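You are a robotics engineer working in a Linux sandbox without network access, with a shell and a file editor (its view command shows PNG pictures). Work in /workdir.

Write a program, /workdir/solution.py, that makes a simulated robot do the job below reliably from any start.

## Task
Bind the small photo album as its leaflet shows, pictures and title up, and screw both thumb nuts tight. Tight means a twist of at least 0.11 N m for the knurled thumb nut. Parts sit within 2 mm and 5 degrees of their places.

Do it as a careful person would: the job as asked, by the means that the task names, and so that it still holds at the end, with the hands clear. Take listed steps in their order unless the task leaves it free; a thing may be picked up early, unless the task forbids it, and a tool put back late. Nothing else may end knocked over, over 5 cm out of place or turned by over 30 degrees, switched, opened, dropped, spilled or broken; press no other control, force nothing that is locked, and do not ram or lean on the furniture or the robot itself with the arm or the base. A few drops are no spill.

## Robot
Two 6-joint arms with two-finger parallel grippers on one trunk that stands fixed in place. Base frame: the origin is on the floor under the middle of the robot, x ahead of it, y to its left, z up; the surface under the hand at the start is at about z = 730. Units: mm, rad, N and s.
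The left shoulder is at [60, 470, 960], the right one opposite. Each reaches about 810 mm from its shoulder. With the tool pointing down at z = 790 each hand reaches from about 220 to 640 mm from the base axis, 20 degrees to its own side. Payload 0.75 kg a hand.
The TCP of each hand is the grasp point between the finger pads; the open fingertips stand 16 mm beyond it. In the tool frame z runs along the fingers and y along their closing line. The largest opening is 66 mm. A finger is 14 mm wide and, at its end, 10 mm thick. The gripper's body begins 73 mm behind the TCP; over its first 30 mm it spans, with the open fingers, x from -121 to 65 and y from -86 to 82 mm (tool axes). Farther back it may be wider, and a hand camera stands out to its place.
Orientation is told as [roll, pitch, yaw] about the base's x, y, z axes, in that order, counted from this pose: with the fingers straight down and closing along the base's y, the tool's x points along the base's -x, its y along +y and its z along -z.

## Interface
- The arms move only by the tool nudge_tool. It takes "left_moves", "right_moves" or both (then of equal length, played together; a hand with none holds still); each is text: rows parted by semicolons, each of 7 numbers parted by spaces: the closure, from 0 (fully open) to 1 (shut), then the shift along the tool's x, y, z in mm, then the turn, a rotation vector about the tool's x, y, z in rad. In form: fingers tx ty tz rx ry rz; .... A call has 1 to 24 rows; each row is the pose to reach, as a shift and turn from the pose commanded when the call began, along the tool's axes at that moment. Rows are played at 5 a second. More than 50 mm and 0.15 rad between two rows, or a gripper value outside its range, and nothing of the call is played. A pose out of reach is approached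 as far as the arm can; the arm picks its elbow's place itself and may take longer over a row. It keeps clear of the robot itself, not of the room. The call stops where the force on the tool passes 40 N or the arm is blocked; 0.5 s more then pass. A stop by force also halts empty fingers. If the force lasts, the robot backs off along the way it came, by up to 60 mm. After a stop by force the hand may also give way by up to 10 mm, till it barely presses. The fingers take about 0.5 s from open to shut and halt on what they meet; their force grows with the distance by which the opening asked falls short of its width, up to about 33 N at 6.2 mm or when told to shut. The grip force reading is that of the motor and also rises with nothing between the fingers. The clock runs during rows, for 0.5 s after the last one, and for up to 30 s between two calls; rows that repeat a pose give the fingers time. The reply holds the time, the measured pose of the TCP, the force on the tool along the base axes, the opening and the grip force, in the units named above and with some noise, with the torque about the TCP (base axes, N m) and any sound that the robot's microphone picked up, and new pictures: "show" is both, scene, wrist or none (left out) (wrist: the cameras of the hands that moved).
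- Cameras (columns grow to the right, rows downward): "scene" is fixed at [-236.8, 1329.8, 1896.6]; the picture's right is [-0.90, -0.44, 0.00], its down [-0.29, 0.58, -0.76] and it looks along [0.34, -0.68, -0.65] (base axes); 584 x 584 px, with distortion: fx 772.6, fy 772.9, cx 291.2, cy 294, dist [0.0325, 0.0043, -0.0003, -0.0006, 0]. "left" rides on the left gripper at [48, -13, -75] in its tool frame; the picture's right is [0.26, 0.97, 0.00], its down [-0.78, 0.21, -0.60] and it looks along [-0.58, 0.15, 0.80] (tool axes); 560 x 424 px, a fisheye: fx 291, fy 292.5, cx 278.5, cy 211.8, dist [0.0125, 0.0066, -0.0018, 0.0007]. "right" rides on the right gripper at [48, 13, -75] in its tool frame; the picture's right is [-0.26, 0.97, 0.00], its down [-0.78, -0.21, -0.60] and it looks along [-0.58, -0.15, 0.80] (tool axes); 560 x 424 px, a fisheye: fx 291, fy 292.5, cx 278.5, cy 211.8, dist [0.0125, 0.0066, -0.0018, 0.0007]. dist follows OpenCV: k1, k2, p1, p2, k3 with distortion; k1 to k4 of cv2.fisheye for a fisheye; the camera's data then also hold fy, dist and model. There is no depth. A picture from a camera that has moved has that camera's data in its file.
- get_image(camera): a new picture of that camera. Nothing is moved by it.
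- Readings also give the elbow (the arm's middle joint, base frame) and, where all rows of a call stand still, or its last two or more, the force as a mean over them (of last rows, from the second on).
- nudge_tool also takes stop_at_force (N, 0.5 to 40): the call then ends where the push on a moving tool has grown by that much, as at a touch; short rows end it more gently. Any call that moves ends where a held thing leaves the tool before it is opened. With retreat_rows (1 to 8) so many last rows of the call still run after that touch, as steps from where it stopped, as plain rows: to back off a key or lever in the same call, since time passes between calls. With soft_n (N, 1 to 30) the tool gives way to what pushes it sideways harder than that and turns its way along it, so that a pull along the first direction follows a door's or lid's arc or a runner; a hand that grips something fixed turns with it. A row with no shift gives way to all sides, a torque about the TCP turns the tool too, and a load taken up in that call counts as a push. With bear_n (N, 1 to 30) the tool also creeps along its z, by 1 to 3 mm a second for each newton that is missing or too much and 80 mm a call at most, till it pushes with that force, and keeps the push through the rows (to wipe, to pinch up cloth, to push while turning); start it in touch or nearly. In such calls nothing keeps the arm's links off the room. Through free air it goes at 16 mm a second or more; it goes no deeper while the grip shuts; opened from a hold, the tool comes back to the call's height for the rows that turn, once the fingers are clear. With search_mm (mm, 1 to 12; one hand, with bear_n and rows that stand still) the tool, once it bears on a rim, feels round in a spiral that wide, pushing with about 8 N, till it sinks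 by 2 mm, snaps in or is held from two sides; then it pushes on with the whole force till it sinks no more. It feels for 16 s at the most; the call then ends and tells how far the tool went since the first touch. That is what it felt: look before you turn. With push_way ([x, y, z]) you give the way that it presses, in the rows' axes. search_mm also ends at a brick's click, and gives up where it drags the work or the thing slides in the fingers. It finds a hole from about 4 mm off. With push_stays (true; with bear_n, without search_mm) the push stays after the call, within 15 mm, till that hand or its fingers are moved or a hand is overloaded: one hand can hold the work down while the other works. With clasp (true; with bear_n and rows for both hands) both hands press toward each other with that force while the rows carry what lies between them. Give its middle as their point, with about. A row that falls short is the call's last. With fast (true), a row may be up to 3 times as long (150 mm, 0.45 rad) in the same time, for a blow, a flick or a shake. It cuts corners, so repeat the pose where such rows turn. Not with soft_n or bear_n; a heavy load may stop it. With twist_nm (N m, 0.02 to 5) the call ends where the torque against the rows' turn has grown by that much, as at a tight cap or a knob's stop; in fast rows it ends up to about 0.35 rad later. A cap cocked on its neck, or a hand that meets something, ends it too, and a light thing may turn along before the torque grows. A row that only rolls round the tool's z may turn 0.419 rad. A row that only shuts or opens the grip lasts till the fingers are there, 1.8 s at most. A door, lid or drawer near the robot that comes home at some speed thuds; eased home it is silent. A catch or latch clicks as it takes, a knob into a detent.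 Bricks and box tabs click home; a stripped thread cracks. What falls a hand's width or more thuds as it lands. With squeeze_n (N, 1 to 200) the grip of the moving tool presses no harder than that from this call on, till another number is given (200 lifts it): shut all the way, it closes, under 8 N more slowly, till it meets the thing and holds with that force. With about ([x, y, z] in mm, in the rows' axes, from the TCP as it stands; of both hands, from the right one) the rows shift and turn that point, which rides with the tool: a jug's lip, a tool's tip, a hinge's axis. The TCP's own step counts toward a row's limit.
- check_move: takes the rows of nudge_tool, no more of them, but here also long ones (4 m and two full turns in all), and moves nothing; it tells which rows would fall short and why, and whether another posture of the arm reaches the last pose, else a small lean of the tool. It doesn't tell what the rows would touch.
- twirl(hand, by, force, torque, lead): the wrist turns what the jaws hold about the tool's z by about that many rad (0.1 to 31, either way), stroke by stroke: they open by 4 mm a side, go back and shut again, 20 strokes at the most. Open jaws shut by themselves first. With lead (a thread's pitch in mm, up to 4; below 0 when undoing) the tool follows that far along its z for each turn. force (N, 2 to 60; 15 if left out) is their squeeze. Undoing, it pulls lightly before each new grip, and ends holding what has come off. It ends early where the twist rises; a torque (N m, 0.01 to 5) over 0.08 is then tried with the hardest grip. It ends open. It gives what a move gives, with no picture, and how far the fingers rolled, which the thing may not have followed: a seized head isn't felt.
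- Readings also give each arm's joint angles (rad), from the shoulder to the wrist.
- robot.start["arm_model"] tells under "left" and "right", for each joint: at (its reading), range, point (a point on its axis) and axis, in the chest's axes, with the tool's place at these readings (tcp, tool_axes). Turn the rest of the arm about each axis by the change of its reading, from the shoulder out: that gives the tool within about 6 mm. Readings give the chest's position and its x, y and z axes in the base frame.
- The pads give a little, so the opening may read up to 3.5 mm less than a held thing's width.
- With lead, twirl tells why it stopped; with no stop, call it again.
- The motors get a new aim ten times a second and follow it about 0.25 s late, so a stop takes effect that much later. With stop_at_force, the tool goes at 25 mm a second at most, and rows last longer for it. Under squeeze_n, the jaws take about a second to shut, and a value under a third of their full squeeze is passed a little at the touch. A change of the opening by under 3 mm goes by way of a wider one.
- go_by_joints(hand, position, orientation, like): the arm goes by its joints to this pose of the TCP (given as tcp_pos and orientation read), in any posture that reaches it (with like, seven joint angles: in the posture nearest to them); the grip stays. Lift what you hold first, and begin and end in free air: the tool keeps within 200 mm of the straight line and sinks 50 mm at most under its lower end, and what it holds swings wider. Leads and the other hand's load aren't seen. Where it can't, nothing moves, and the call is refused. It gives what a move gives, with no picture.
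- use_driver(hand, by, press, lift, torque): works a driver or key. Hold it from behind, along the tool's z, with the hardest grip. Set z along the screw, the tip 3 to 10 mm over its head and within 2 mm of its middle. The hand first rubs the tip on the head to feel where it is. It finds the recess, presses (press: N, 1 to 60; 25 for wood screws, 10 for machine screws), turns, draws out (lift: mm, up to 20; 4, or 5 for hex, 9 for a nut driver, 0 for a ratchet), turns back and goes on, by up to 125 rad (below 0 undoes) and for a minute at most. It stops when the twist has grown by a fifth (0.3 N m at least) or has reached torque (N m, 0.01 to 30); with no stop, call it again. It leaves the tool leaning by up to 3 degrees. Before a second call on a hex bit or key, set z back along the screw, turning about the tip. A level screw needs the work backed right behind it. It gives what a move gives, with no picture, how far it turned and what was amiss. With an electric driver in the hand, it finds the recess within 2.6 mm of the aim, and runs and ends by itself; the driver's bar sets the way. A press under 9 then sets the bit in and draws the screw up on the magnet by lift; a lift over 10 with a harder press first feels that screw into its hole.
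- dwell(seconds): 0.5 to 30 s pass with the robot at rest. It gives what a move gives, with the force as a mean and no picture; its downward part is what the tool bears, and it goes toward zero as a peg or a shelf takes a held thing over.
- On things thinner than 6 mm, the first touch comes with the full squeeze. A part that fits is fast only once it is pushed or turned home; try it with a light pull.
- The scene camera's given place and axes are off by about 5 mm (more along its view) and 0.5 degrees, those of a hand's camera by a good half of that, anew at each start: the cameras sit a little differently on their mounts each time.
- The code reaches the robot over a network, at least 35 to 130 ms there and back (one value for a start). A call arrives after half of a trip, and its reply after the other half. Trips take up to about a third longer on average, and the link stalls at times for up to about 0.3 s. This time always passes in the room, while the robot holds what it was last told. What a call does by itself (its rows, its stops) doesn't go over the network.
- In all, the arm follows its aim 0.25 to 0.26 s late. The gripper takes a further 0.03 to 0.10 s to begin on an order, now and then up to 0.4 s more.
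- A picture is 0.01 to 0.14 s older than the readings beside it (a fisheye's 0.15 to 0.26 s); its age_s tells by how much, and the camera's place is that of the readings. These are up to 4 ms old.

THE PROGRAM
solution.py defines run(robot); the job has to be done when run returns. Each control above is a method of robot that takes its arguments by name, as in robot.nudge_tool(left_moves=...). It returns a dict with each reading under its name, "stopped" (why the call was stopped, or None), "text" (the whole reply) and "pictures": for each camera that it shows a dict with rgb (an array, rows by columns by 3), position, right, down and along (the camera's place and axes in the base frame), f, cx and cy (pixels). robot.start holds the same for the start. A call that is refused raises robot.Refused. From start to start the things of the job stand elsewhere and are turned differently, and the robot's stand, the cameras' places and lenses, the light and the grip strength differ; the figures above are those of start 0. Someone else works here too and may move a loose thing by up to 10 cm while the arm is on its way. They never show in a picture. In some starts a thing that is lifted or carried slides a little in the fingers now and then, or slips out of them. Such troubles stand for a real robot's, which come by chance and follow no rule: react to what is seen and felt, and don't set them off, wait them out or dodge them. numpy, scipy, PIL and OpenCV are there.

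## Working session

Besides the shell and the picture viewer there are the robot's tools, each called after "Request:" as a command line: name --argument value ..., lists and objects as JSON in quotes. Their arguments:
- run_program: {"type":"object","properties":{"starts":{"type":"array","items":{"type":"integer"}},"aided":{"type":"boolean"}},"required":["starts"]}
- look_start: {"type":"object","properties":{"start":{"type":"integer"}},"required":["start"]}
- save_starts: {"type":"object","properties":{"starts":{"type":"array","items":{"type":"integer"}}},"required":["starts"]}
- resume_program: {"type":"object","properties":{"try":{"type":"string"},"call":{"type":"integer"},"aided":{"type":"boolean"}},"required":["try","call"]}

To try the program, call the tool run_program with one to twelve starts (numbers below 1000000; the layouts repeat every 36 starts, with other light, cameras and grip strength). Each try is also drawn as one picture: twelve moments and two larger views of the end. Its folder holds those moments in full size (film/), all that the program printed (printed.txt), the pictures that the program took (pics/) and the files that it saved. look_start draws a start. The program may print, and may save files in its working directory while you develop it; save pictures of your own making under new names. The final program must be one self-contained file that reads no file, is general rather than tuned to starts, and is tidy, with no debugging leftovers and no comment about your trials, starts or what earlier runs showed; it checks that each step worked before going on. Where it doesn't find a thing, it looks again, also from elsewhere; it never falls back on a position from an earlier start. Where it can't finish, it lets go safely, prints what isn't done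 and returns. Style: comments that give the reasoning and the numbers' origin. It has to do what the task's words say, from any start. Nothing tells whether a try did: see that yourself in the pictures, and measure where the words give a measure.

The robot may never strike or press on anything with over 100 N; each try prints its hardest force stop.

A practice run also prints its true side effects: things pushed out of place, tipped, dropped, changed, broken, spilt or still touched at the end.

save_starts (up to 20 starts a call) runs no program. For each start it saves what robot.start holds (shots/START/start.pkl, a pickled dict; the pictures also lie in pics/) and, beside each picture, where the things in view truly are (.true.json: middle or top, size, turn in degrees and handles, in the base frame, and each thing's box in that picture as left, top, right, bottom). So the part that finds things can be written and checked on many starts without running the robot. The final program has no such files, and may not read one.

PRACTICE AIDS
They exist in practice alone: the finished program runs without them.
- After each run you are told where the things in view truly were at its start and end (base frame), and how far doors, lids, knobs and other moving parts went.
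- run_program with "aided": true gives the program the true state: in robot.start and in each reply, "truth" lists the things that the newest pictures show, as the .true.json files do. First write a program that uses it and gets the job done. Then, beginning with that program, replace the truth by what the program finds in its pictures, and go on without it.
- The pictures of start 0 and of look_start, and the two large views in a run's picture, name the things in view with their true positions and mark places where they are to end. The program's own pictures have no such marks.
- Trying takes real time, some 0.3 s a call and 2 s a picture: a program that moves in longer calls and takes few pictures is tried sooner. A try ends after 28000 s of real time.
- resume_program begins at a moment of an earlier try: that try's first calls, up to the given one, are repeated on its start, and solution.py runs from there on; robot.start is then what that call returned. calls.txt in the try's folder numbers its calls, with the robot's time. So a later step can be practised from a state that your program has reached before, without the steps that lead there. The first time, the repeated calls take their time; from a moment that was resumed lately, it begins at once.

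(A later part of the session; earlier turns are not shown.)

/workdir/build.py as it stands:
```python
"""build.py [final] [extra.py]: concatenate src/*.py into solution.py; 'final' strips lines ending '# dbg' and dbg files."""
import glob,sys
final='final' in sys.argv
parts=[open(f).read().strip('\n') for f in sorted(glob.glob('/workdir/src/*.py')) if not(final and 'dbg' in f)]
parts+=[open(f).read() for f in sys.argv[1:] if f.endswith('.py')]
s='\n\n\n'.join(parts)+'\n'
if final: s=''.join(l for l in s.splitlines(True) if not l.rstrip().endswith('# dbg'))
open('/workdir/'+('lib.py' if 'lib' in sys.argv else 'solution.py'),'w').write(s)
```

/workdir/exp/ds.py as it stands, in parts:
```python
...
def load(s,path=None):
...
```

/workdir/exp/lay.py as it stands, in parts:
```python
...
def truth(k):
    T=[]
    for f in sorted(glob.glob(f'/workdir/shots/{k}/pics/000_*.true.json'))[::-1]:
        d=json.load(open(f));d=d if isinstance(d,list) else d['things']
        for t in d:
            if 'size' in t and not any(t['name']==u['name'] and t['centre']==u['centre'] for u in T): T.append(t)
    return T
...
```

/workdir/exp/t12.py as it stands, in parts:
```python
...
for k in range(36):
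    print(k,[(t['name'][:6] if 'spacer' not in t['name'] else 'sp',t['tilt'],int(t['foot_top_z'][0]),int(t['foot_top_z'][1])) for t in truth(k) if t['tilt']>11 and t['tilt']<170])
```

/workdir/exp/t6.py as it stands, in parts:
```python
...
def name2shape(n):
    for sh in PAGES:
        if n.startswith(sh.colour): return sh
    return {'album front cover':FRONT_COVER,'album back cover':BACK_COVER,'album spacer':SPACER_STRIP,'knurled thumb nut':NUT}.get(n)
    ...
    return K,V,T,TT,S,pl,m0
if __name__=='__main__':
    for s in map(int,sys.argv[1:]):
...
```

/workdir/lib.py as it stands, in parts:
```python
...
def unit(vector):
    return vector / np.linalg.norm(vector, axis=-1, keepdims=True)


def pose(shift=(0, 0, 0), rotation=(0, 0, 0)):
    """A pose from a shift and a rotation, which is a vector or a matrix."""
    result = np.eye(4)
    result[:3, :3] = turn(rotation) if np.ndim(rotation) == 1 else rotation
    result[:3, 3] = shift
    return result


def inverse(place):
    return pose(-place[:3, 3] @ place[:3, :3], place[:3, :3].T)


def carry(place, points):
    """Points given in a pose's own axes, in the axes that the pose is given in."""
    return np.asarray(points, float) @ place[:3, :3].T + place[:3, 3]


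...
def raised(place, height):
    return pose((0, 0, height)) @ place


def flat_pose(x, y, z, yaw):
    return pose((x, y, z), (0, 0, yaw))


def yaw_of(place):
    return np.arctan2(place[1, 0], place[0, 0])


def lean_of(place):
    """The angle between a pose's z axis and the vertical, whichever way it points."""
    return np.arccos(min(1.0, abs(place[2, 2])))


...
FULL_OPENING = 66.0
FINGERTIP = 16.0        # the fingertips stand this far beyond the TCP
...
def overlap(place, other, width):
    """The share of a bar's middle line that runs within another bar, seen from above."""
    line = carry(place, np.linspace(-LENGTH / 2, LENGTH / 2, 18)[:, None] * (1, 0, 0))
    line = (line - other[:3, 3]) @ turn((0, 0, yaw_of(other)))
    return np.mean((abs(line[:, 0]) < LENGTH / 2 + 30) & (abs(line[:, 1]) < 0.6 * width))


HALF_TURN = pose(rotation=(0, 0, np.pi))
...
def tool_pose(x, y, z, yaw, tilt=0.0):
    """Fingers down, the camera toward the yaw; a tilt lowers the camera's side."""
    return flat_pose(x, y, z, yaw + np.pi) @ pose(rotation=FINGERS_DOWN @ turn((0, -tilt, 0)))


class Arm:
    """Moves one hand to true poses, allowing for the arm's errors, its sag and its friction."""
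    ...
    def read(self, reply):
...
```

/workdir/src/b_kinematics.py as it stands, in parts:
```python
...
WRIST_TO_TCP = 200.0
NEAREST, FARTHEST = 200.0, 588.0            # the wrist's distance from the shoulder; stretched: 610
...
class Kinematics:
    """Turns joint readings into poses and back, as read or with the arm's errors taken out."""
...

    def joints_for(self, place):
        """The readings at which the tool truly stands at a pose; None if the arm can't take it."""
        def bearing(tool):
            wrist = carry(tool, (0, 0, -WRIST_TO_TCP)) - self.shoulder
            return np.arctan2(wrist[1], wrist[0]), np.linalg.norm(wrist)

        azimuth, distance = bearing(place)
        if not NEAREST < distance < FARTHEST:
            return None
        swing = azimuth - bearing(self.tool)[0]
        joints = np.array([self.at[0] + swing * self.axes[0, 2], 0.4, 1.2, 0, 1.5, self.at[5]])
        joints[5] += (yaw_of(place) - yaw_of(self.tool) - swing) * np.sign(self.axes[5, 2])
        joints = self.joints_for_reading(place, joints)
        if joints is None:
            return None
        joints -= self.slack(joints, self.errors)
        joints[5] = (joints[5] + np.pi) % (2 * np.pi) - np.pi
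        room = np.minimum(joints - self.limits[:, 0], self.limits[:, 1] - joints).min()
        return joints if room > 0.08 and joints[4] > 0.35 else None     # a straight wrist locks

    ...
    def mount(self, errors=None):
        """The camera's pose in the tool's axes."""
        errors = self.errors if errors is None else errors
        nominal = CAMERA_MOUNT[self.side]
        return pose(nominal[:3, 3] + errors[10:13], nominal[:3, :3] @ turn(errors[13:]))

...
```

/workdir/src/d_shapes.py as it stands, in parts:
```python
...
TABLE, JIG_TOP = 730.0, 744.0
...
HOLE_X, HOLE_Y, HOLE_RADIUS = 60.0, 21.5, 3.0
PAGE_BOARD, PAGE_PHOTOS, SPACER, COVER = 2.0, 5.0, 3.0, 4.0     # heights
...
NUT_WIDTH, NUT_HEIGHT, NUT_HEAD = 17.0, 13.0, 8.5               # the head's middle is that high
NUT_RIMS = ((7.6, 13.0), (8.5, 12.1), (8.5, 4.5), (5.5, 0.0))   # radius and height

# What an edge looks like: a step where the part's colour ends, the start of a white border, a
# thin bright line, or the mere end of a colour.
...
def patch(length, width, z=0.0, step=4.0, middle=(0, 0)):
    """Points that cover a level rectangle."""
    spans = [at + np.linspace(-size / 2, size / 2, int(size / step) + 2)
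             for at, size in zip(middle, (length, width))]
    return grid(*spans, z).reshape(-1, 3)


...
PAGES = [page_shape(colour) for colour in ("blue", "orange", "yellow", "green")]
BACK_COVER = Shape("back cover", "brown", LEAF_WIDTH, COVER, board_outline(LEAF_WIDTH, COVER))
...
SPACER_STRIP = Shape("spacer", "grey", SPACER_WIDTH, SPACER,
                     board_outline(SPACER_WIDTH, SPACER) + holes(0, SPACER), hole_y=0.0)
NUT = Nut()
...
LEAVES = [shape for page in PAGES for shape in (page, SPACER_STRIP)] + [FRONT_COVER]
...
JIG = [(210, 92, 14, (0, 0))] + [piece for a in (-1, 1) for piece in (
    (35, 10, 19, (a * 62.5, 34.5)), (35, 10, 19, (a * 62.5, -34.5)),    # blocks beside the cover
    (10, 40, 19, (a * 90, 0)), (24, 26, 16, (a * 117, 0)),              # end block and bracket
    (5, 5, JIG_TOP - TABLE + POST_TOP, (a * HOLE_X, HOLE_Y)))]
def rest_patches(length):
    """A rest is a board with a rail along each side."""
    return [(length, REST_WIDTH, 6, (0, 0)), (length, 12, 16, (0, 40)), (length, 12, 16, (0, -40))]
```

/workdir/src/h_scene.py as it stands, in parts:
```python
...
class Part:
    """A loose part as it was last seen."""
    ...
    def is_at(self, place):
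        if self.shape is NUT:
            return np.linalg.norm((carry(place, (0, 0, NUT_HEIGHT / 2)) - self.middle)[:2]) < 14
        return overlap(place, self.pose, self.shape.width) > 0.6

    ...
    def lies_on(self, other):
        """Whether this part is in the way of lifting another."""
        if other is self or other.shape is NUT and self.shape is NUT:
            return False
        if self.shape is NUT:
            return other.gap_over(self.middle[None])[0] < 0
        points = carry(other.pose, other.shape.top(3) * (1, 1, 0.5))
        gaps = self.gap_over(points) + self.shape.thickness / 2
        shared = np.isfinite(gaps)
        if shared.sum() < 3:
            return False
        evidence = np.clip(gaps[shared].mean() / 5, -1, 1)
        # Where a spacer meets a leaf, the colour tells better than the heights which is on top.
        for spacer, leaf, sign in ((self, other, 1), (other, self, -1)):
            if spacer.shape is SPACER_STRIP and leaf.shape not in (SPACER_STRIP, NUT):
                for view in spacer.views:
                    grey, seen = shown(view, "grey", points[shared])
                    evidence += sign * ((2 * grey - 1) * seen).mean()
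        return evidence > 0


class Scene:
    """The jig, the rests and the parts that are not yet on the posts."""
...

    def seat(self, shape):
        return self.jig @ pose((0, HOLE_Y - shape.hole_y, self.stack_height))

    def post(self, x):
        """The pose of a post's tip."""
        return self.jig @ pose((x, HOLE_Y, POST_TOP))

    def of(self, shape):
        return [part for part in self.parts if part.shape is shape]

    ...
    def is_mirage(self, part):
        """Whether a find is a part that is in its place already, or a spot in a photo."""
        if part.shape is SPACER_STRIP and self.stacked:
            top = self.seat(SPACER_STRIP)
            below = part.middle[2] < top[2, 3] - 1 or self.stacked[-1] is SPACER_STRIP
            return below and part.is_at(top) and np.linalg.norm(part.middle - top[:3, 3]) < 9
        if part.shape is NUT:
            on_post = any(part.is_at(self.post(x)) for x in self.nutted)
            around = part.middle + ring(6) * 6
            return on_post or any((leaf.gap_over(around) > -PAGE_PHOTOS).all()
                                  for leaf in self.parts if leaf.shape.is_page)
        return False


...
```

View /workdir/view/a.png

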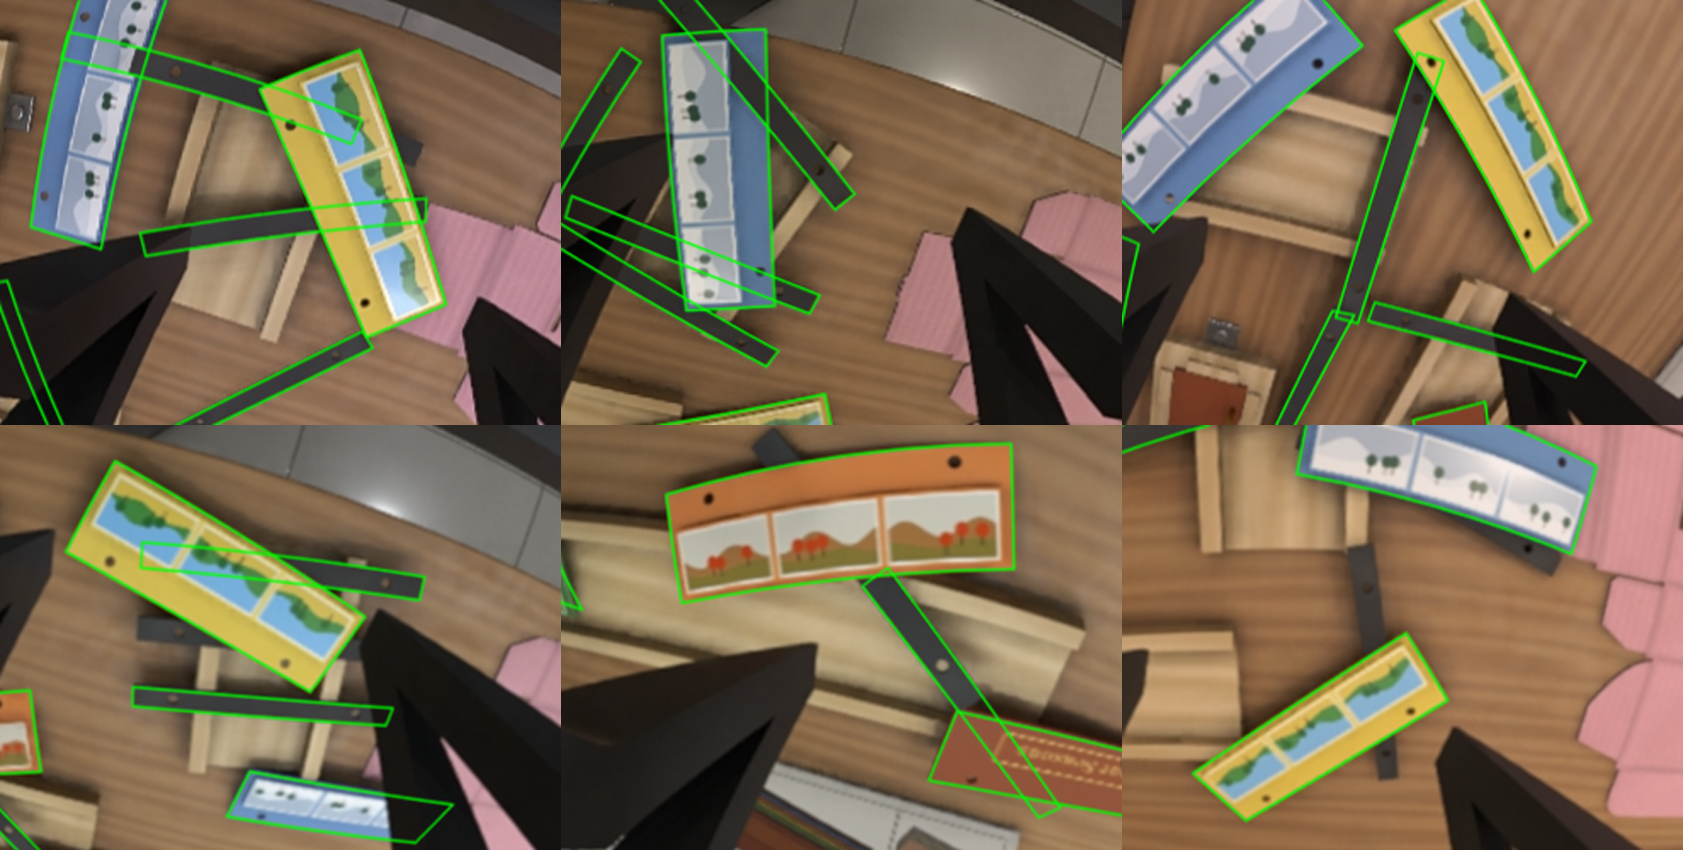

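```bash
cd /workdir && python - <<'E'
p='src/h_scene.py';s=open(p).read()
s=s.replace("evidence += sign * ((2 * grey - 1) * seen).mean()","evidence += sign * ((2 * grey - 1) * seen).sum() / (len(grey) + 40)")
s=s.replace("return overlap(place, self.pose, self.shape.width) > 0.6","return overlap(place, self.pose, self.shape.width) > 0.45")
s=s.replace('''    def seat(self, shape):
        return self.jig @ pose((0, HOLE_Y - shape.hole_y, self.stack_height))
''','''    def seats(self, shape):
        """The poses in which a part of this kind is in its place, if its turn were now."""
        if shape is NUT:
            x = -HOLE_X if HOLE_X in self.nutted else HOLE_X
            return [self.post(x) @ flat_pose(0, 0, -NUT_SINKS, yaw)
                    for yaw in np.arange(12) * np.pi / 6]
        seat = self.jig @ pose((0, HOLE_Y - shape.hole_y, self.stack_height))
        return [seat, seat @ HALF_TURN] if shape is SPACER_STRIP else [seat]
''')
s=s.replace("top = self.seat(SPACER_STRIP)","top = self.seats(SPACER_STRIP)[0]")
s=s.replace('''    def of(self, shape):''','''    def surface(self, without):
        """Points, a millimetre apart, on the upper side of everything but one part."""
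        fixtures = [(raised(self.jig, TABLE - JIG_TOP), JIG)]
        fixtures += [(place, rest_patches(length)) for place, length in self.rests]
        points = [carry(place, patch(length, width, height, 1, middle))
                  for place, patches in fixtures for length, width, height, middle in patches]
        # Beside a spacer the photos of the page below stand as high as the spacer will.
        top = self.stacked[-1] if self.stacked else BACK_COVER
        top = PAGES[0] if top.is_page else BACK_COVER
        things = [(top, raised(self.jig, self.stack_height - top.thickness))]
        things += [(NUT, self.post(x)) for x in self.nutted]
        things += [(part.shape, part.pose) for part in self.parts if part is not without]
        return np.vstack(points + [carry(place, shape.top(1)) for shape, place in things])

    def of(self, shape):''')
open(p,'w').write(s)
p='src/d_shapes.py';s=open(p).read()
s=s.replace("# radius and height\n","# radius and height\nNUT_SINKS = 3.5                                                 # over a post's tip, to the thread\n")
open(p,'w').write(s)
p='src/b_kinematics.py';s=open(p).read()
s=s.replace('''    def joints_for(self, place):
        """The readings''','''    def stretch(self, tools):
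        """A cost for each pose of the tool: it grows near the end of the reach, then is endless."""
        distance = np.linalg.norm(tools[..., :3, 3] - WRIST_TO_TCP * tools[..., :3, 2]
                                  - self.shoulder, axis=-1)
        return np.where((NEAREST + 15 < distance) & (distance < FARTHEST - 4),
                        np.maximum(0, distance - 540) / 100, np.inf)

    def joints_for(self, place):
        """The readings''')
open(p,'w').write(s)
E
cat > src/i_planning.py <<'E'
# ------------------------------------------------------------------------------------ planning
# A hold is a part's pose in the tool's axes. Choices are weighed by costs without a unit.

GRIP_DEPTH = 3.0            # how far the fingertips reach below a leaf where there is room
NUT_DEPTH = 5.5             # and beyond the middle of a nut's head
TILTS = np.radians(np.arange(-30, 51, 5))       # beyond these the gripper's body meets the table
REGRASP_COST = 4.0          # of laying a part down somewhere better and taking it again
STAND_FRONT, STAND_TOP = 178.0, 780.0           # the robot's own stand


def opening_for(shape):
    """Five millimetres to spare on each side, as far as the gripper opens."""
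    return min(FULL_OPENING, shape.width + 10)


def backed(tool, distance):
    """The tool drawn back upward, but in the plane between its fingers if it leans sideways."""
    return pose(unit((0, 0, 1) - tool[2, 1] * tool[:3, 1]) * distance) @ tool


def spots_of(places, points):
    """The same points carried by each of several poses."""
    return np.asarray(points, float) @ places[:, :3, :3].swapaxes(1, 2) + places[:, None, :3, 3]


def tilt_of(tools):
    return np.arctan2(-tools[..., 2, 0], -tools[..., 2, 2])


class Relief:
    """The heights of all that the hand must keep clear of, with 2 mm to spare all round."""

    CELL = 1.5
    CORNER, SIZE = np.array([0.0, -600.0]), np.array([600, 900])
    BODY = patch(180, 164, -73, 26, middle=(-28, 0))        # the gripper's, from its description

    def __init__(self, scene, without):
        points = scene.surface(without)
        points = points[np.argsort(points[:, 2])]
        heights = np.full(self.SIZE, TABLE, np.float32)
        heights[:int(STAND_FRONT / self.CELL)] = STAND_TOP
        heights[self.cells(points)] = points[:, 2]
        self.heights = cv2.dilate(heights, np.ones((3, 3)))
        self.broad = cv2.dilate(heights, np.ones((17, 17)))

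    def cells(self, points):
        index = np.clip(np.int32((points[..., :2] - self.CORNER) / self.CELL), 0, self.SIZE - 1)
        return index[..., 0], index[..., 1]

    def lift(self, tools, shape):
        """How far the tool must rise from each pose for its fingers to open and shut there."""
        inner = opening_for(shape) / 2
        finger = [(x, y, FINGERTIP) for x in (-7, 0, 7)
                  for y in (shape.width / 2, inner, inner + 5, inner + 9.5)]
        finger += [(x, inner + y, FINGERTIP - rise) for rise in (12, 40)
                   for x in (-7 - 0.35 * rise, 0, 8 + 0.2 * rise) for y in (0, 9.5 + 0.5 * rise)]
        fingers = spots_of(tools, np.vstack([finger, np.multiply(finger, (1, -1, 1))]))
        body = spots_of(tools, self.BODY)
        return np.maximum(0, np.maximum((self.heights[self.cells(fingers)] - fingers[..., 2]).max(1),
                                        (self.broad[self.cells(body)] - body[..., 2]).max(1) + 3))


# Across a leaf, with the camera toward either end, at any offset from the middle and any tilt.
LEAF_GRASPS = np.array([flip @ tool_pose(offset, 0, 0, 0, tilt) @ pose((0, 0, -FINGERTIP))
                        for flip in (np.eye(4), HALF_TURN) for offset in range(-75, 76, 10)
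                        for tilt in TILTS])


def unrolled(place, share=1.0, height=0.0):
    """A leaf's pose, turned about a line along it toward where its short edges are level."""
    roll = np.arctan2(place[2, 1], place[2, 2])
    return place @ pose((0, 0, height), (-share * roll, 0, 0)) @ pose((0, 0, -height))


def leaf_grasps(part, relief):
    """Poses of the tool at a leaf or spacer, and what each costs for its want of bite."""
    shape = part.shape
    # A spacer is too narrow to tell its roll; the jaws right it. At a leaf that leans sideways
    # the hand may lean less than the leaf does, or its lower finger would ride over the edge.
    place = unrolled(part.pose, 1.0, SPACER / 2) if shape is SPACER_STRIP else part.pose
    shares = (0, 1 / 3, 2 / 3, 1) if abs(place[2, 1]) > 0.06 else (0,)
    frames = np.repeat([unrolled(place, share) for share in shares], len(LEAF_GRASPS), axis=0)
    tools = frames @ np.tile(LEAF_GRASPS, (len(shares), 1, 1))
    corners = [(x, side * shape.width / 2, FINGERTIP) for side in (-1, 1) for x in (-7, 7)]
    higher_tip = spots_of(inverse(place) @ tools, corners)[..., 2].reshape(-1, 2, 2).min(2).max(1)
    lift = np.zeros(len(tools))
    tools[:, :3, 3] -= frames[:, :3, 2] * (higher_tip + GRIP_DEPTH)[:, None]
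    lift = relief.lift(tools, shape)
    tools[:, :3, 3] += frames[:, :3, 2] * lift[:, None]
    # Under 1.5 mm of bite a grasp grows doubtful; on a page the photos' edge may still catch.
    lacking = np.maximum(0, lift - GRIP_DEPTH - (shape.thickness - 1.5))
    return tools, 0.15 * lift + (0.8 if shape.is_page else 2.0) * lacking ** 1.5


def nut_grasps(part, relief):
    """Poses of the tool at a nut's head. The jaws close across the axis of one that leans."""
    axis = part.pose[:3, 2]
    yaws = np.arange(12) * np.pi / 6
    if lean_of(part.pose) > 0.3:
        yaws = np.arctan2(axis[1], axis[0]) + np.array([0, np.pi])
    tools = np.array([tool_pose(*carry(part.pose, (0, 0, NUT_HEAD)), yaw, tilt)
                      @ pose((0, 0, NUT_DEPTH - FINGERTIP)) for yaw in yaws for tilt in TILTS])
    lift = relief.lift(tools, NUT)
    tools[:, 2, 3] += lift
    # Laid down at the utmost tilt, the nut should stand nearly upright.
    tilts = tilt_of(inverse(part.pose) @ tools)
    return tools, (lift / 2.5) ** 2 + abs(tilts - np.clip(tilts, TILTS[0], TILTS[-1])) / 0.05


def seating_costs(arm, shape, grasps, seats, relief):
    """What it costs to bring a part to each seat (rows) with each grasp (in the part's axes).

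    Also returns how far above its seat it must be let go, which is little for a leaf: one that
    falls down the posts tends to wedge. A spacer is let go over the photos beside it.
    """
    tools = (np.array(seats)[:, None] @ grasps).reshape(-1, 4, 4)
    lift = relief.lift(tools, shape)
    tilt = tilt_of(tools)
    limit = {SPACER_STRIP: 8.0, NUT: 0.5}.get(shape, 4.5)
    possible = (lift < limit) & (abs(tools[:, 2, 1]) < 0.09) & (-0.45 < tilt) & (tilt < 0.65)
    costs = np.where(possible, arm.kinematics.stretch(tools) + (tilt / 0.38) ** 2, np.inf)
    return costs.reshape(len(seats), -1), lift.reshape(len(seats), -1)


def offset_costs(shape, grasps):
    """Best is 20 mm toward the camera's end: then the camera sees both holes of a held leaf."""
    offsets = spots_of(grasps, [(0, 0, FINGERTIP)])[:, 0, 0] * np.sign(grasps[:, 0, 1] + 1e-9
                                                                       - grasps[:, 1, 1])
    return ((offsets - 20) / (30 if shape is SPACER_STRIP else 45)) ** 2 * (shape is not NUT)


def reaches_from_above(arm, tool):
    return arm.reaches(tool, backed(tool, 100))


class Grasp:
    """The cheapest way to take a part: straight to its seat or, failing that, to lay it down.

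    Places where a grasp has failed are shunned, and a hand that is `poised` over the part
    stays there unless another grasp is clearly better.
    """

    def __init__(self, scene, arms, part, seats, failures, poised=None):
        self.part, self.cost = part, np.inf
        shape, relief = part.shape, Relief(scene, part)
        tools, costs = (nut_grasps if shape is NUT else leaf_grasps)(part, relief)
        for failure in failures:
            apart = np.linalg.norm((tools - failure)[:, :3, 1:] * (60, 20, 1), axis=(1, 2))
            costs = costs + 3 * np.exp(-(apart / 20) ** 2)
        grasps = inverse(unrolled(part.pose) if shape is SPACER_STRIP else part.pose) @ tools
        awkward = offset_costs(shape, grasps) + (tilt_of(tools) / 0.9) ** 2
        options = []
        for arm in arms:
            taking = costs + arm.kinematics.stretch(tools)
            if poised:
                apart = np.linalg.norm((tools - poised.tool)[:, :3] * (40, 40, 40, 1), axis=(1, 2))
                taking += np.where(arm is poised.arm, np.minimum(apart / 40, 0.8), 0.8)
            ways = [(None, REGRASP_COST * bool(seats) + awkward / 2)]
            if seats:
                ways += zip(seats, seating_costs(arm, shape, grasps, seats, relief)[0] + awkward)
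            options += [(total, arm, tool, seat, grasp) for seat, cost in ways
                        for total, tool, grasp in zip(taking + cost, tools, grasps) if total < 60]
        for total, arm, tool, seat, grasp in sorted(options, key=lambda option: option[0])[:300]:
            if reaches_from_above(arm, tool) and (seat is None
                                                  or reaches_from_above(arm, seat @ grasp)):
                self.cost, self.arm, self.tool, self.direct = total, arm, tool, seat is not None
                break


def plan_seating(scene, arm, part, hold):
    """The seat for a held part and the height over it at which to let go; None if none suits."""
    seats, grasp = scene.seats(part.shape), inverse(hold)
    costs, lifts = seating_costs(arm, part.shape, grasp[None], seats, Relief(scene, part))
    return next(((seats[i], lifts[i, 0]) for i in np.argsort(costs[:, 0])
                 if costs[i, 0] < np.inf and reaches_from_above(arm, seats[i] @ grasp)), None)


def plan_parking(scene, arms, arm, part, grasp):
    """Where to lay a held part down: on free table, and where it can be taken to its seat from.

    `grasp` is the tool's pose in the part's axes. Returns the part's pose as it is let go.
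    """
    shape, ground, relief = part.shape, scene.ground, Relief(scene, part)
    free = (ground.free > 0.5) & (relief.heights[relief.cells(ground.SPOTS)] == TABLE)
    room = cv2.distanceTransform(np.uint8(cv2.medianBlur(np.uint8(free), 3)), cv2.DIST_L2, 3)
    spots = ground.SPOTS[::4, ::4][room[::4, ::4] * ground.CELL > shape.width / 2 + 16] + (0, 0, TABLE)
    places = np.tile([flat_pose(0, 0, 0, yaw) for yaw in np.arange(24) * np.pi / 12],
                     (len(spots), 1, 1))
    places[:, :3, 3] = np.repeat(spots, 24, axis=0)
    places = places[arm.kinematics.stretch(places @ grasp) < np.inf]
    outline = patch(shape.length, shape.width, step=12)
    spare = room[ground.cells(spots_of(places, outline))].min(1, initial=99) * ground.CELL
    places, spare = places[spare > 6], spare[spare > 6]
    costs = (np.linalg.norm(places[:, :2, 3] - scene.jig[:2, 3], axis=1) / 300
             + 10 / np.minimum(spare, 25))
    order = np.argsort(costs)[:4000]
    places, costs = places[order], costs[order]
    # The next grasps that would do, reckoned with the fingertips on the table.
    nexts = np.array([flip @ tool_pose(offset * (shape is not NUT), 0, 7 * abs(np.sin(tilt)), 0, tilt)
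                      @ pose((0, 0, -FINGERTIP)) for flip in (np.eye(4), HALF_TURN)
                      for offset in (20, 40) for tilt in TILTS[2:-2:2]])
    onward = np.full(len(places), 2 * REGRASP_COST)
    for other in arms:
        seating = seating_costs(other, shape, nexts, scene.seats(shape), relief)[0].min(0)
        onward = np.minimum(onward, (other.kinematics.stretch(places[:, None] @ nexts) + seating
                                     + offset_costs(shape, nexts)).min(1, initial=np.inf))
    lifts = relief.lift(places @ grasp, shape)
    for i in np.argsort(costs + onward + lifts / 8)[:100]:
        place = raised(places[i], lifts[i])
        if reaches_from_above(arm, place @ grasp):
            return place
    return None
E
python - <<'E'
p='/workdir/src/i_planning.py';s=open(p).read()
s=s.replace("    lift = np.zeros(len(tools))\n","")
s=s.replace('''    offsets = spots_of(grasps, [(0, 0, FINGERTIP)])[:, 0, 0] * np.sign(grasps[:, 0, 1] + 1e-9
                                                                       - grasps[:, 1, 1])
''','''    offsets = spots_of(grasps, [(0, 0, FINGERTIP)])[:, 0, 0] * -np.sign(grasps[:, 1, 1])
''')
open(p,'w').write(s)
E
cd exp && cat > p1.py <<'E'
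"""planner dry run on the true layouts (parts' poses from centre/yaw; tilt direction guessed from foot/top)"""
from t6 import *
from lay import truth
class FA:
    def __init__(s,st,h): s.kinematics=Kinematics(st,h);s.side=h
    reaches=Arm.reaches
def scene(k):
    T=truth(k);j=[t for t in T if 'back c' in t['name']][0];sc=Scene(flat_pose(*j['centre'],np.radians(j['yaw'])));jx,jy=j['centre'][:2]
    sc.rests=[(flat_pose(*t['centre'][:2],730,np.radians(t['yaw'])),t['size'][0]) for t in T if 'rest' in t['name']]
    P=sc.ground.SPOTS;sc.ground.free[:]=(P[...,0]>jx-105)&(P[...,0]<jx+340)&(P[...,1]>jy-255)&(P[...,1]<jy+380)
    todo=[]
    for t in T:
        sh=name2shape(t['name'])
        if sh and sh is not BACK_COVER: todo.append((t['centre'][2]-(20 if sh is SPACER_STRIP else 0),sh,t))
    for _,sh,t in sorted(todo,key=lambda a:a[0]):
        rl=Relief(sc,None);tl=np.radians(min(t['tilt'],180-t['tilt']));best=None
        for az in np.radians(np.arange(0,360,5)):
            p=flat_pose(*t['centre'],np.radians(t['yaw']))@pose(rotation=tl*np.array([np.cos(az),np.sin(az),0]))@pose((0,0,-sh.height/2))
            u=carry(p,patch(sh.length,sh.width,0,5));e=abs(u[:,2].min()-t['foot_top_z'][0])+np.maximum(0,rl.heights[rl.cells(u)]-u[:,2]).mean()*3
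            if best is None or e<best[0]: best=(e,p)
        sc.parts.append(Part(sh,best[1]))
    sc.ground.free[sc.ground.cells(sc.surface(None))]=0
    return sc
def dry(k):
    st=pickle.load(open(f'/workdir/shots/{k}/start.pkl','rb'));A=[FA(st,h) for h in('left','right')];sc=scene(k);out=[]
    for sh in LEAVES+[NUT,NUT]:
        if not sc.of(sh): out.append('-');sc.stacked+=[sh]*(sh is not NUT);continue
        for n in range(6):
            G=[(Grasp(sc,A,p,sc.seats(sh),[]),[q for q in sc.parts if q.lies_on(p)]) for p in sc.of(sh)]
            g,b=min(G,key=lambda x:x[0].cost+6*len(x[1]))
            if b: g=Grasp(sc,A,b[0],[],[])
            if g.cost==np.inf: out.append(sh.name[:2]+'!NOGRASP');break
            p=g.part;gr=inverse(unrolled(p.pose) if p.shape is SPACER_STRIP else p.pose)@g.tool
            tag='%s%s%.0f/%d'%(p.shape.name[:2],g.arm.side[0].upper(),g.cost,np.degrees(tilt_of(gr)).round())
            if g.direct: out.append(tag);break
            if p.shape is NUT: gr=tool_pose(0,0,NUT_HEAD,0,np.clip(tilt_of(gr),TILTS[0],TILTS[-1]))@pose((0,0,NUT_DEPTH-FINGERTIP))
            pl=plan_parking(sc,A,g.arm,p,gr)
            if pl is None: out.append('(%s NOPARK)'%tag);break
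            out.append('(%s%s^%d)'%('B:' if b else '',tag,pl[2,3]-730));p.pose=flat_pose(*pl[:2,3],730,yaw_of(pl))
        sc.parts.remove(g.part)
        if sh is NUT: sc.nutted.append(HOLE_X)
        else: sc.stacked.append(sh)
    print(k,' '.join(out),flush=True)
if __name__=='__main__':
    for k in range(int(sys.argv[1]),int(sys.argv[2])): dry(k)
E
python ../build.py lib; export NB=1 OMP_NUM_THREADS=1; (python p1.py 18 36 > /tmp/a.txt 2>&1 &) ; time python p1.py 0 18; sleep 12; cat /tmp/a.txt
```

```text
0 blL0/0 spL0/0 (orR4/5 NOPARK) spL0/0 yeL0/0 spL0/-10 grL1/10 spL1/0 frL0/5 thL0/0 thL1/10
1 (blL4/5 NOPARK) spL0/5 (orR4/0 NOPARK) spL0/5 yeL0/5 spL3/0 grR0/5 spL4/35 frR2/25 thR0/0 thR0/5
2 blL0/5 spL0/10 (orR4/15^28) orR1/5 spL0/10 yeL0/0 spL0/0 (B:thR1/27^0) grR0/0 spL0/0 frR1/10 thR0/0 thL0/0
3 blL0/5 spL0/0 orR1/10 spL0/0 yeL0/0 spL0/0 grR1/0 spL1/0 frL2/15 thL1/10 thR2/25
4 blL0/5 spL0/0 orR0/0 spL1/0 yeL0/0 spL0/0 grR0/0 spL1/-5 frL2/15 thR0/0 thR1/10
5 blL1/0 spL0/0 orR0/5 spL0/0 yeL0/-5 spL0/0 grL1/10 spL1/0 frL0/5 thL0/0 thL0/5
6 blL1/-5 spL0/0 orR0/-5 spL0/0 yeL0/0 spL0/0 grR1/0 spL0/0 frL3/25 thR0/0 thL0/0
7 blL0/0 spL0/5 (orR4/10 NOPARK) spL1/0 yeL0/0 spL0/0 grL0/5 sp!NOGRASP frL1/5 thL0/0 thL1/15
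8 blL0/0 spL0/0 orR0/0 spL0/0 yeL0/0 spL0/0 grR0/0 sp!NOGRASP frL1/10 thR0/0 thR0/-5
9 blL0/0 spL1/0 orR0/0 spL1/0 yeL0/0 spL0/0 grL0/0 spL1/15 frL1/10 thR0/0 thL0/0
10 blL4/0 spL0/0 (B:spL0/10^3) orL0/0 spL0/0 yeL0/0 spL0/0 grR1/0 spL0/0 frL0/0 thR0/0 thR1/-10
11 blL0/0 spL0/0 orR0/5 spL0/0 yeL0/0 spL0/0 grL2/-25 spL1/0 frL0/0 thL0/0 thL3/30
12 blL0/0 spL0/5 orR0/5 spL0/5 yeL0/5 spL0/5 (grR4/30 NOPARK) spL1/5 frL3/25 thR0/0 thR1/20
13 blL0/5 spL0/5 orR0/0 spL0/5 yeL0/5 spL0/5 grR0/5 spL1/5 (frL4/15^3) frR1/5 thR0/0 thR0/-5
14 blL0/5 spL0/0 (orR4/20^3) orR1/10 spL0/0 yeL0/-5 spL0/0 (grR4/40^3) grR1/10 spL1/0 frL2/20 thR0/-5 thR3/30
15 blL0/0 spL0/0 (orR4/20^3) orR1/5 spL0/0 yeL0/0 spL0/0 (grR4/35^3) grR1/5 spL1/0 frL1/15 thR0/-5 thL0/0
16 blL0/5 spL0/0 (orR4/-15 NOPARK) spL2/10 yeL0/5 spL0/0 grL3/25 spL0/0 frL1/10 thL0/5 thL1/15
17 blL0/0 spL0/10 (B:thR0/5^0) orR0/5 (B:yeL0/15^3) spL0/0 yeL0/0 spL0/-5 grL0/5 spL0/0 frL0/0 thL0/0 thL0/5
18 blL0/5 spL0/0 orR0/0 spL1/-5 yeL0/-5 spL0/0 grR1/5 spL0/0 frL2/15 thR0/0 thL13/35
19 blL0/5 spL0/10 orR2/0 spL0/5 yeL2/5 spL1/5 grR0/0 spL0/5 frR2/-25 thR0/0 thR0/-5
20 blL0/5 spL0/5 orR0/-5 spL0/5 yeL0/5 spL0/5 (grR4/30 NOPARK) spL1/5 frL4/30 thR0/0 thR1/20
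21 blL0/-5 spL0/0 orL4/30 spL0/0 yeL0/5 spL0/5 grL0/5 spL1/15 frL0/0 thL0/0 thL1/10
22 blL0/5 spL0/5 orR0/0 spL0/5 yeL1/5 spL1/5 grR0/-5 spL1/5 frR1/10 thR0/0 thR1/-20
23 blL1/15 spL2/20 (B:thR0/6^0) orR0/0 spL2/25 yeL1/10 spL2/25 gr!NOGRASP sp!NOGRASP frR2/10 thR0/0 thR0/5
24 (B:spL0/10^2) blL2/5 spL0/0 orR1/10 spL0/0 yeL0/0 spL0/0 grL1/20 spL0/0 frL0/5 thR3/30 (thR20/-77^0) thL0/0
25 blL0/0 spL0/0 (B:thR0/-18^0) orR0/0 spL0/5 yeL0/0 spL57/0 grL2/20 sp!NOGRASP frL0/5 thR0/0 thL0/0
26 blL0/0 spL0/0 (orR4/-5 NOPARK) spL0/0 yeL0/0 spL0/0 grL1/20 spL1/0 frL0/5 thL0/0 thL1/20
27 (B:spL1/-20^3) blL0/5 spL0/5 orR0/0 spL0/5 yeL0/5 spL1/10 grR0/5 spL1/5 frL3/25 thR0/0 (thR7/57^0) thR0/5
28 blL0/0 spL0/0 (orR4/10^3) orR1/5 spL0/0 yeL1/5 spL0/0 grL1/15 spL0/0 frL0/5 thL0/0 thL0/0
29 blL1/10 spL0/5 orR0/0 spL1/5 yeL0/5 spL0/5 grR0/5 spL1/5 (frR4/35^3) frR0/0 thR0/0 thR0/5
30 blL1/-10 spL0/5 orR0/0 spL1/5 yeL1/5 spL0/5 grR0/5 spL1/5 frR1/15 thR0/5 thR0/-10
31 blL1/5 spL0/0 orR1/5 spL0/0 yeL0/0 spL0/0 grL0/5 spL2/20 frL0/0 thR0/5 thR3/30
32 blL1/5 spL1/10 orR1/-10 spL1/15 yeL1/5 spL1/10 (grR4/40^3) grR0/0 spL1/10 frL2/15 thR0/0 thR0/10
33 blL0/5 spL0/0 orR0/0 spL1/0 yeL0/0 spL0/0 (grR4/25^3) grR0/0 spL1/0 frL2/20 thR0/0 thR1/10
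34 blL0/0 spL0/0 orR1/5 spL0/0 yeL0/0 spL0/5 (grR5/40 NOPARK) spL1/0 frL1/15 thR0/5 thL1/20
35 blR1/15 spR1/0 orR0/0 spR2/25 (yeL5/0 NOPARK) spR0/5 grR0/0 spL2/25 (frL5/45^0) (frL5/40^0) (frL5/40^0) (frL5/40^0) (frL5/40^0) (frL5/40^0) thR0/0 thR0/0
real	1m2.399s
user	0m59.818s
sys	0m0.715s
```

```bash
cd /workdir && wc -l src/*.py && cat build.py
```

```text
   84 src/a_geometry.py
  115 src/b_kinematics.py
  189 src/c_camera.py
  141 src/d_shapes.py
  236 src/e_fitting.py
   67 src/f_calibration.py
  169 src/g_arm.py
  260 src/h_scene.py
  210 src/i_planning.py
   71 src/y_dbg.py
 1542 total
"""build.py [final] [extra.py]: concatenate src/*.py into solution.py; 'final' strips lines ending '# dbg' and dbg files."""
import glob,sys
final='final' in sys.argv
parts=[open(f).read().strip('\n') for f in sorted(glob.glob('/workdir/src/*.py')) if not(final and 'dbg' in f)]
parts+=[open(f).read() for f in sys.argv[1:] if f.endswith('.py')]
s='\n\n\n'.join(parts)+'\n'
if final: s=''.join(l for l in s.splitlines(True) if not l.rstrip().endswith('# dbg'))
open('/workdir/'+('lib.py' if 'lib' in sys.argv else 'solution.py'),'w').write(s)
```

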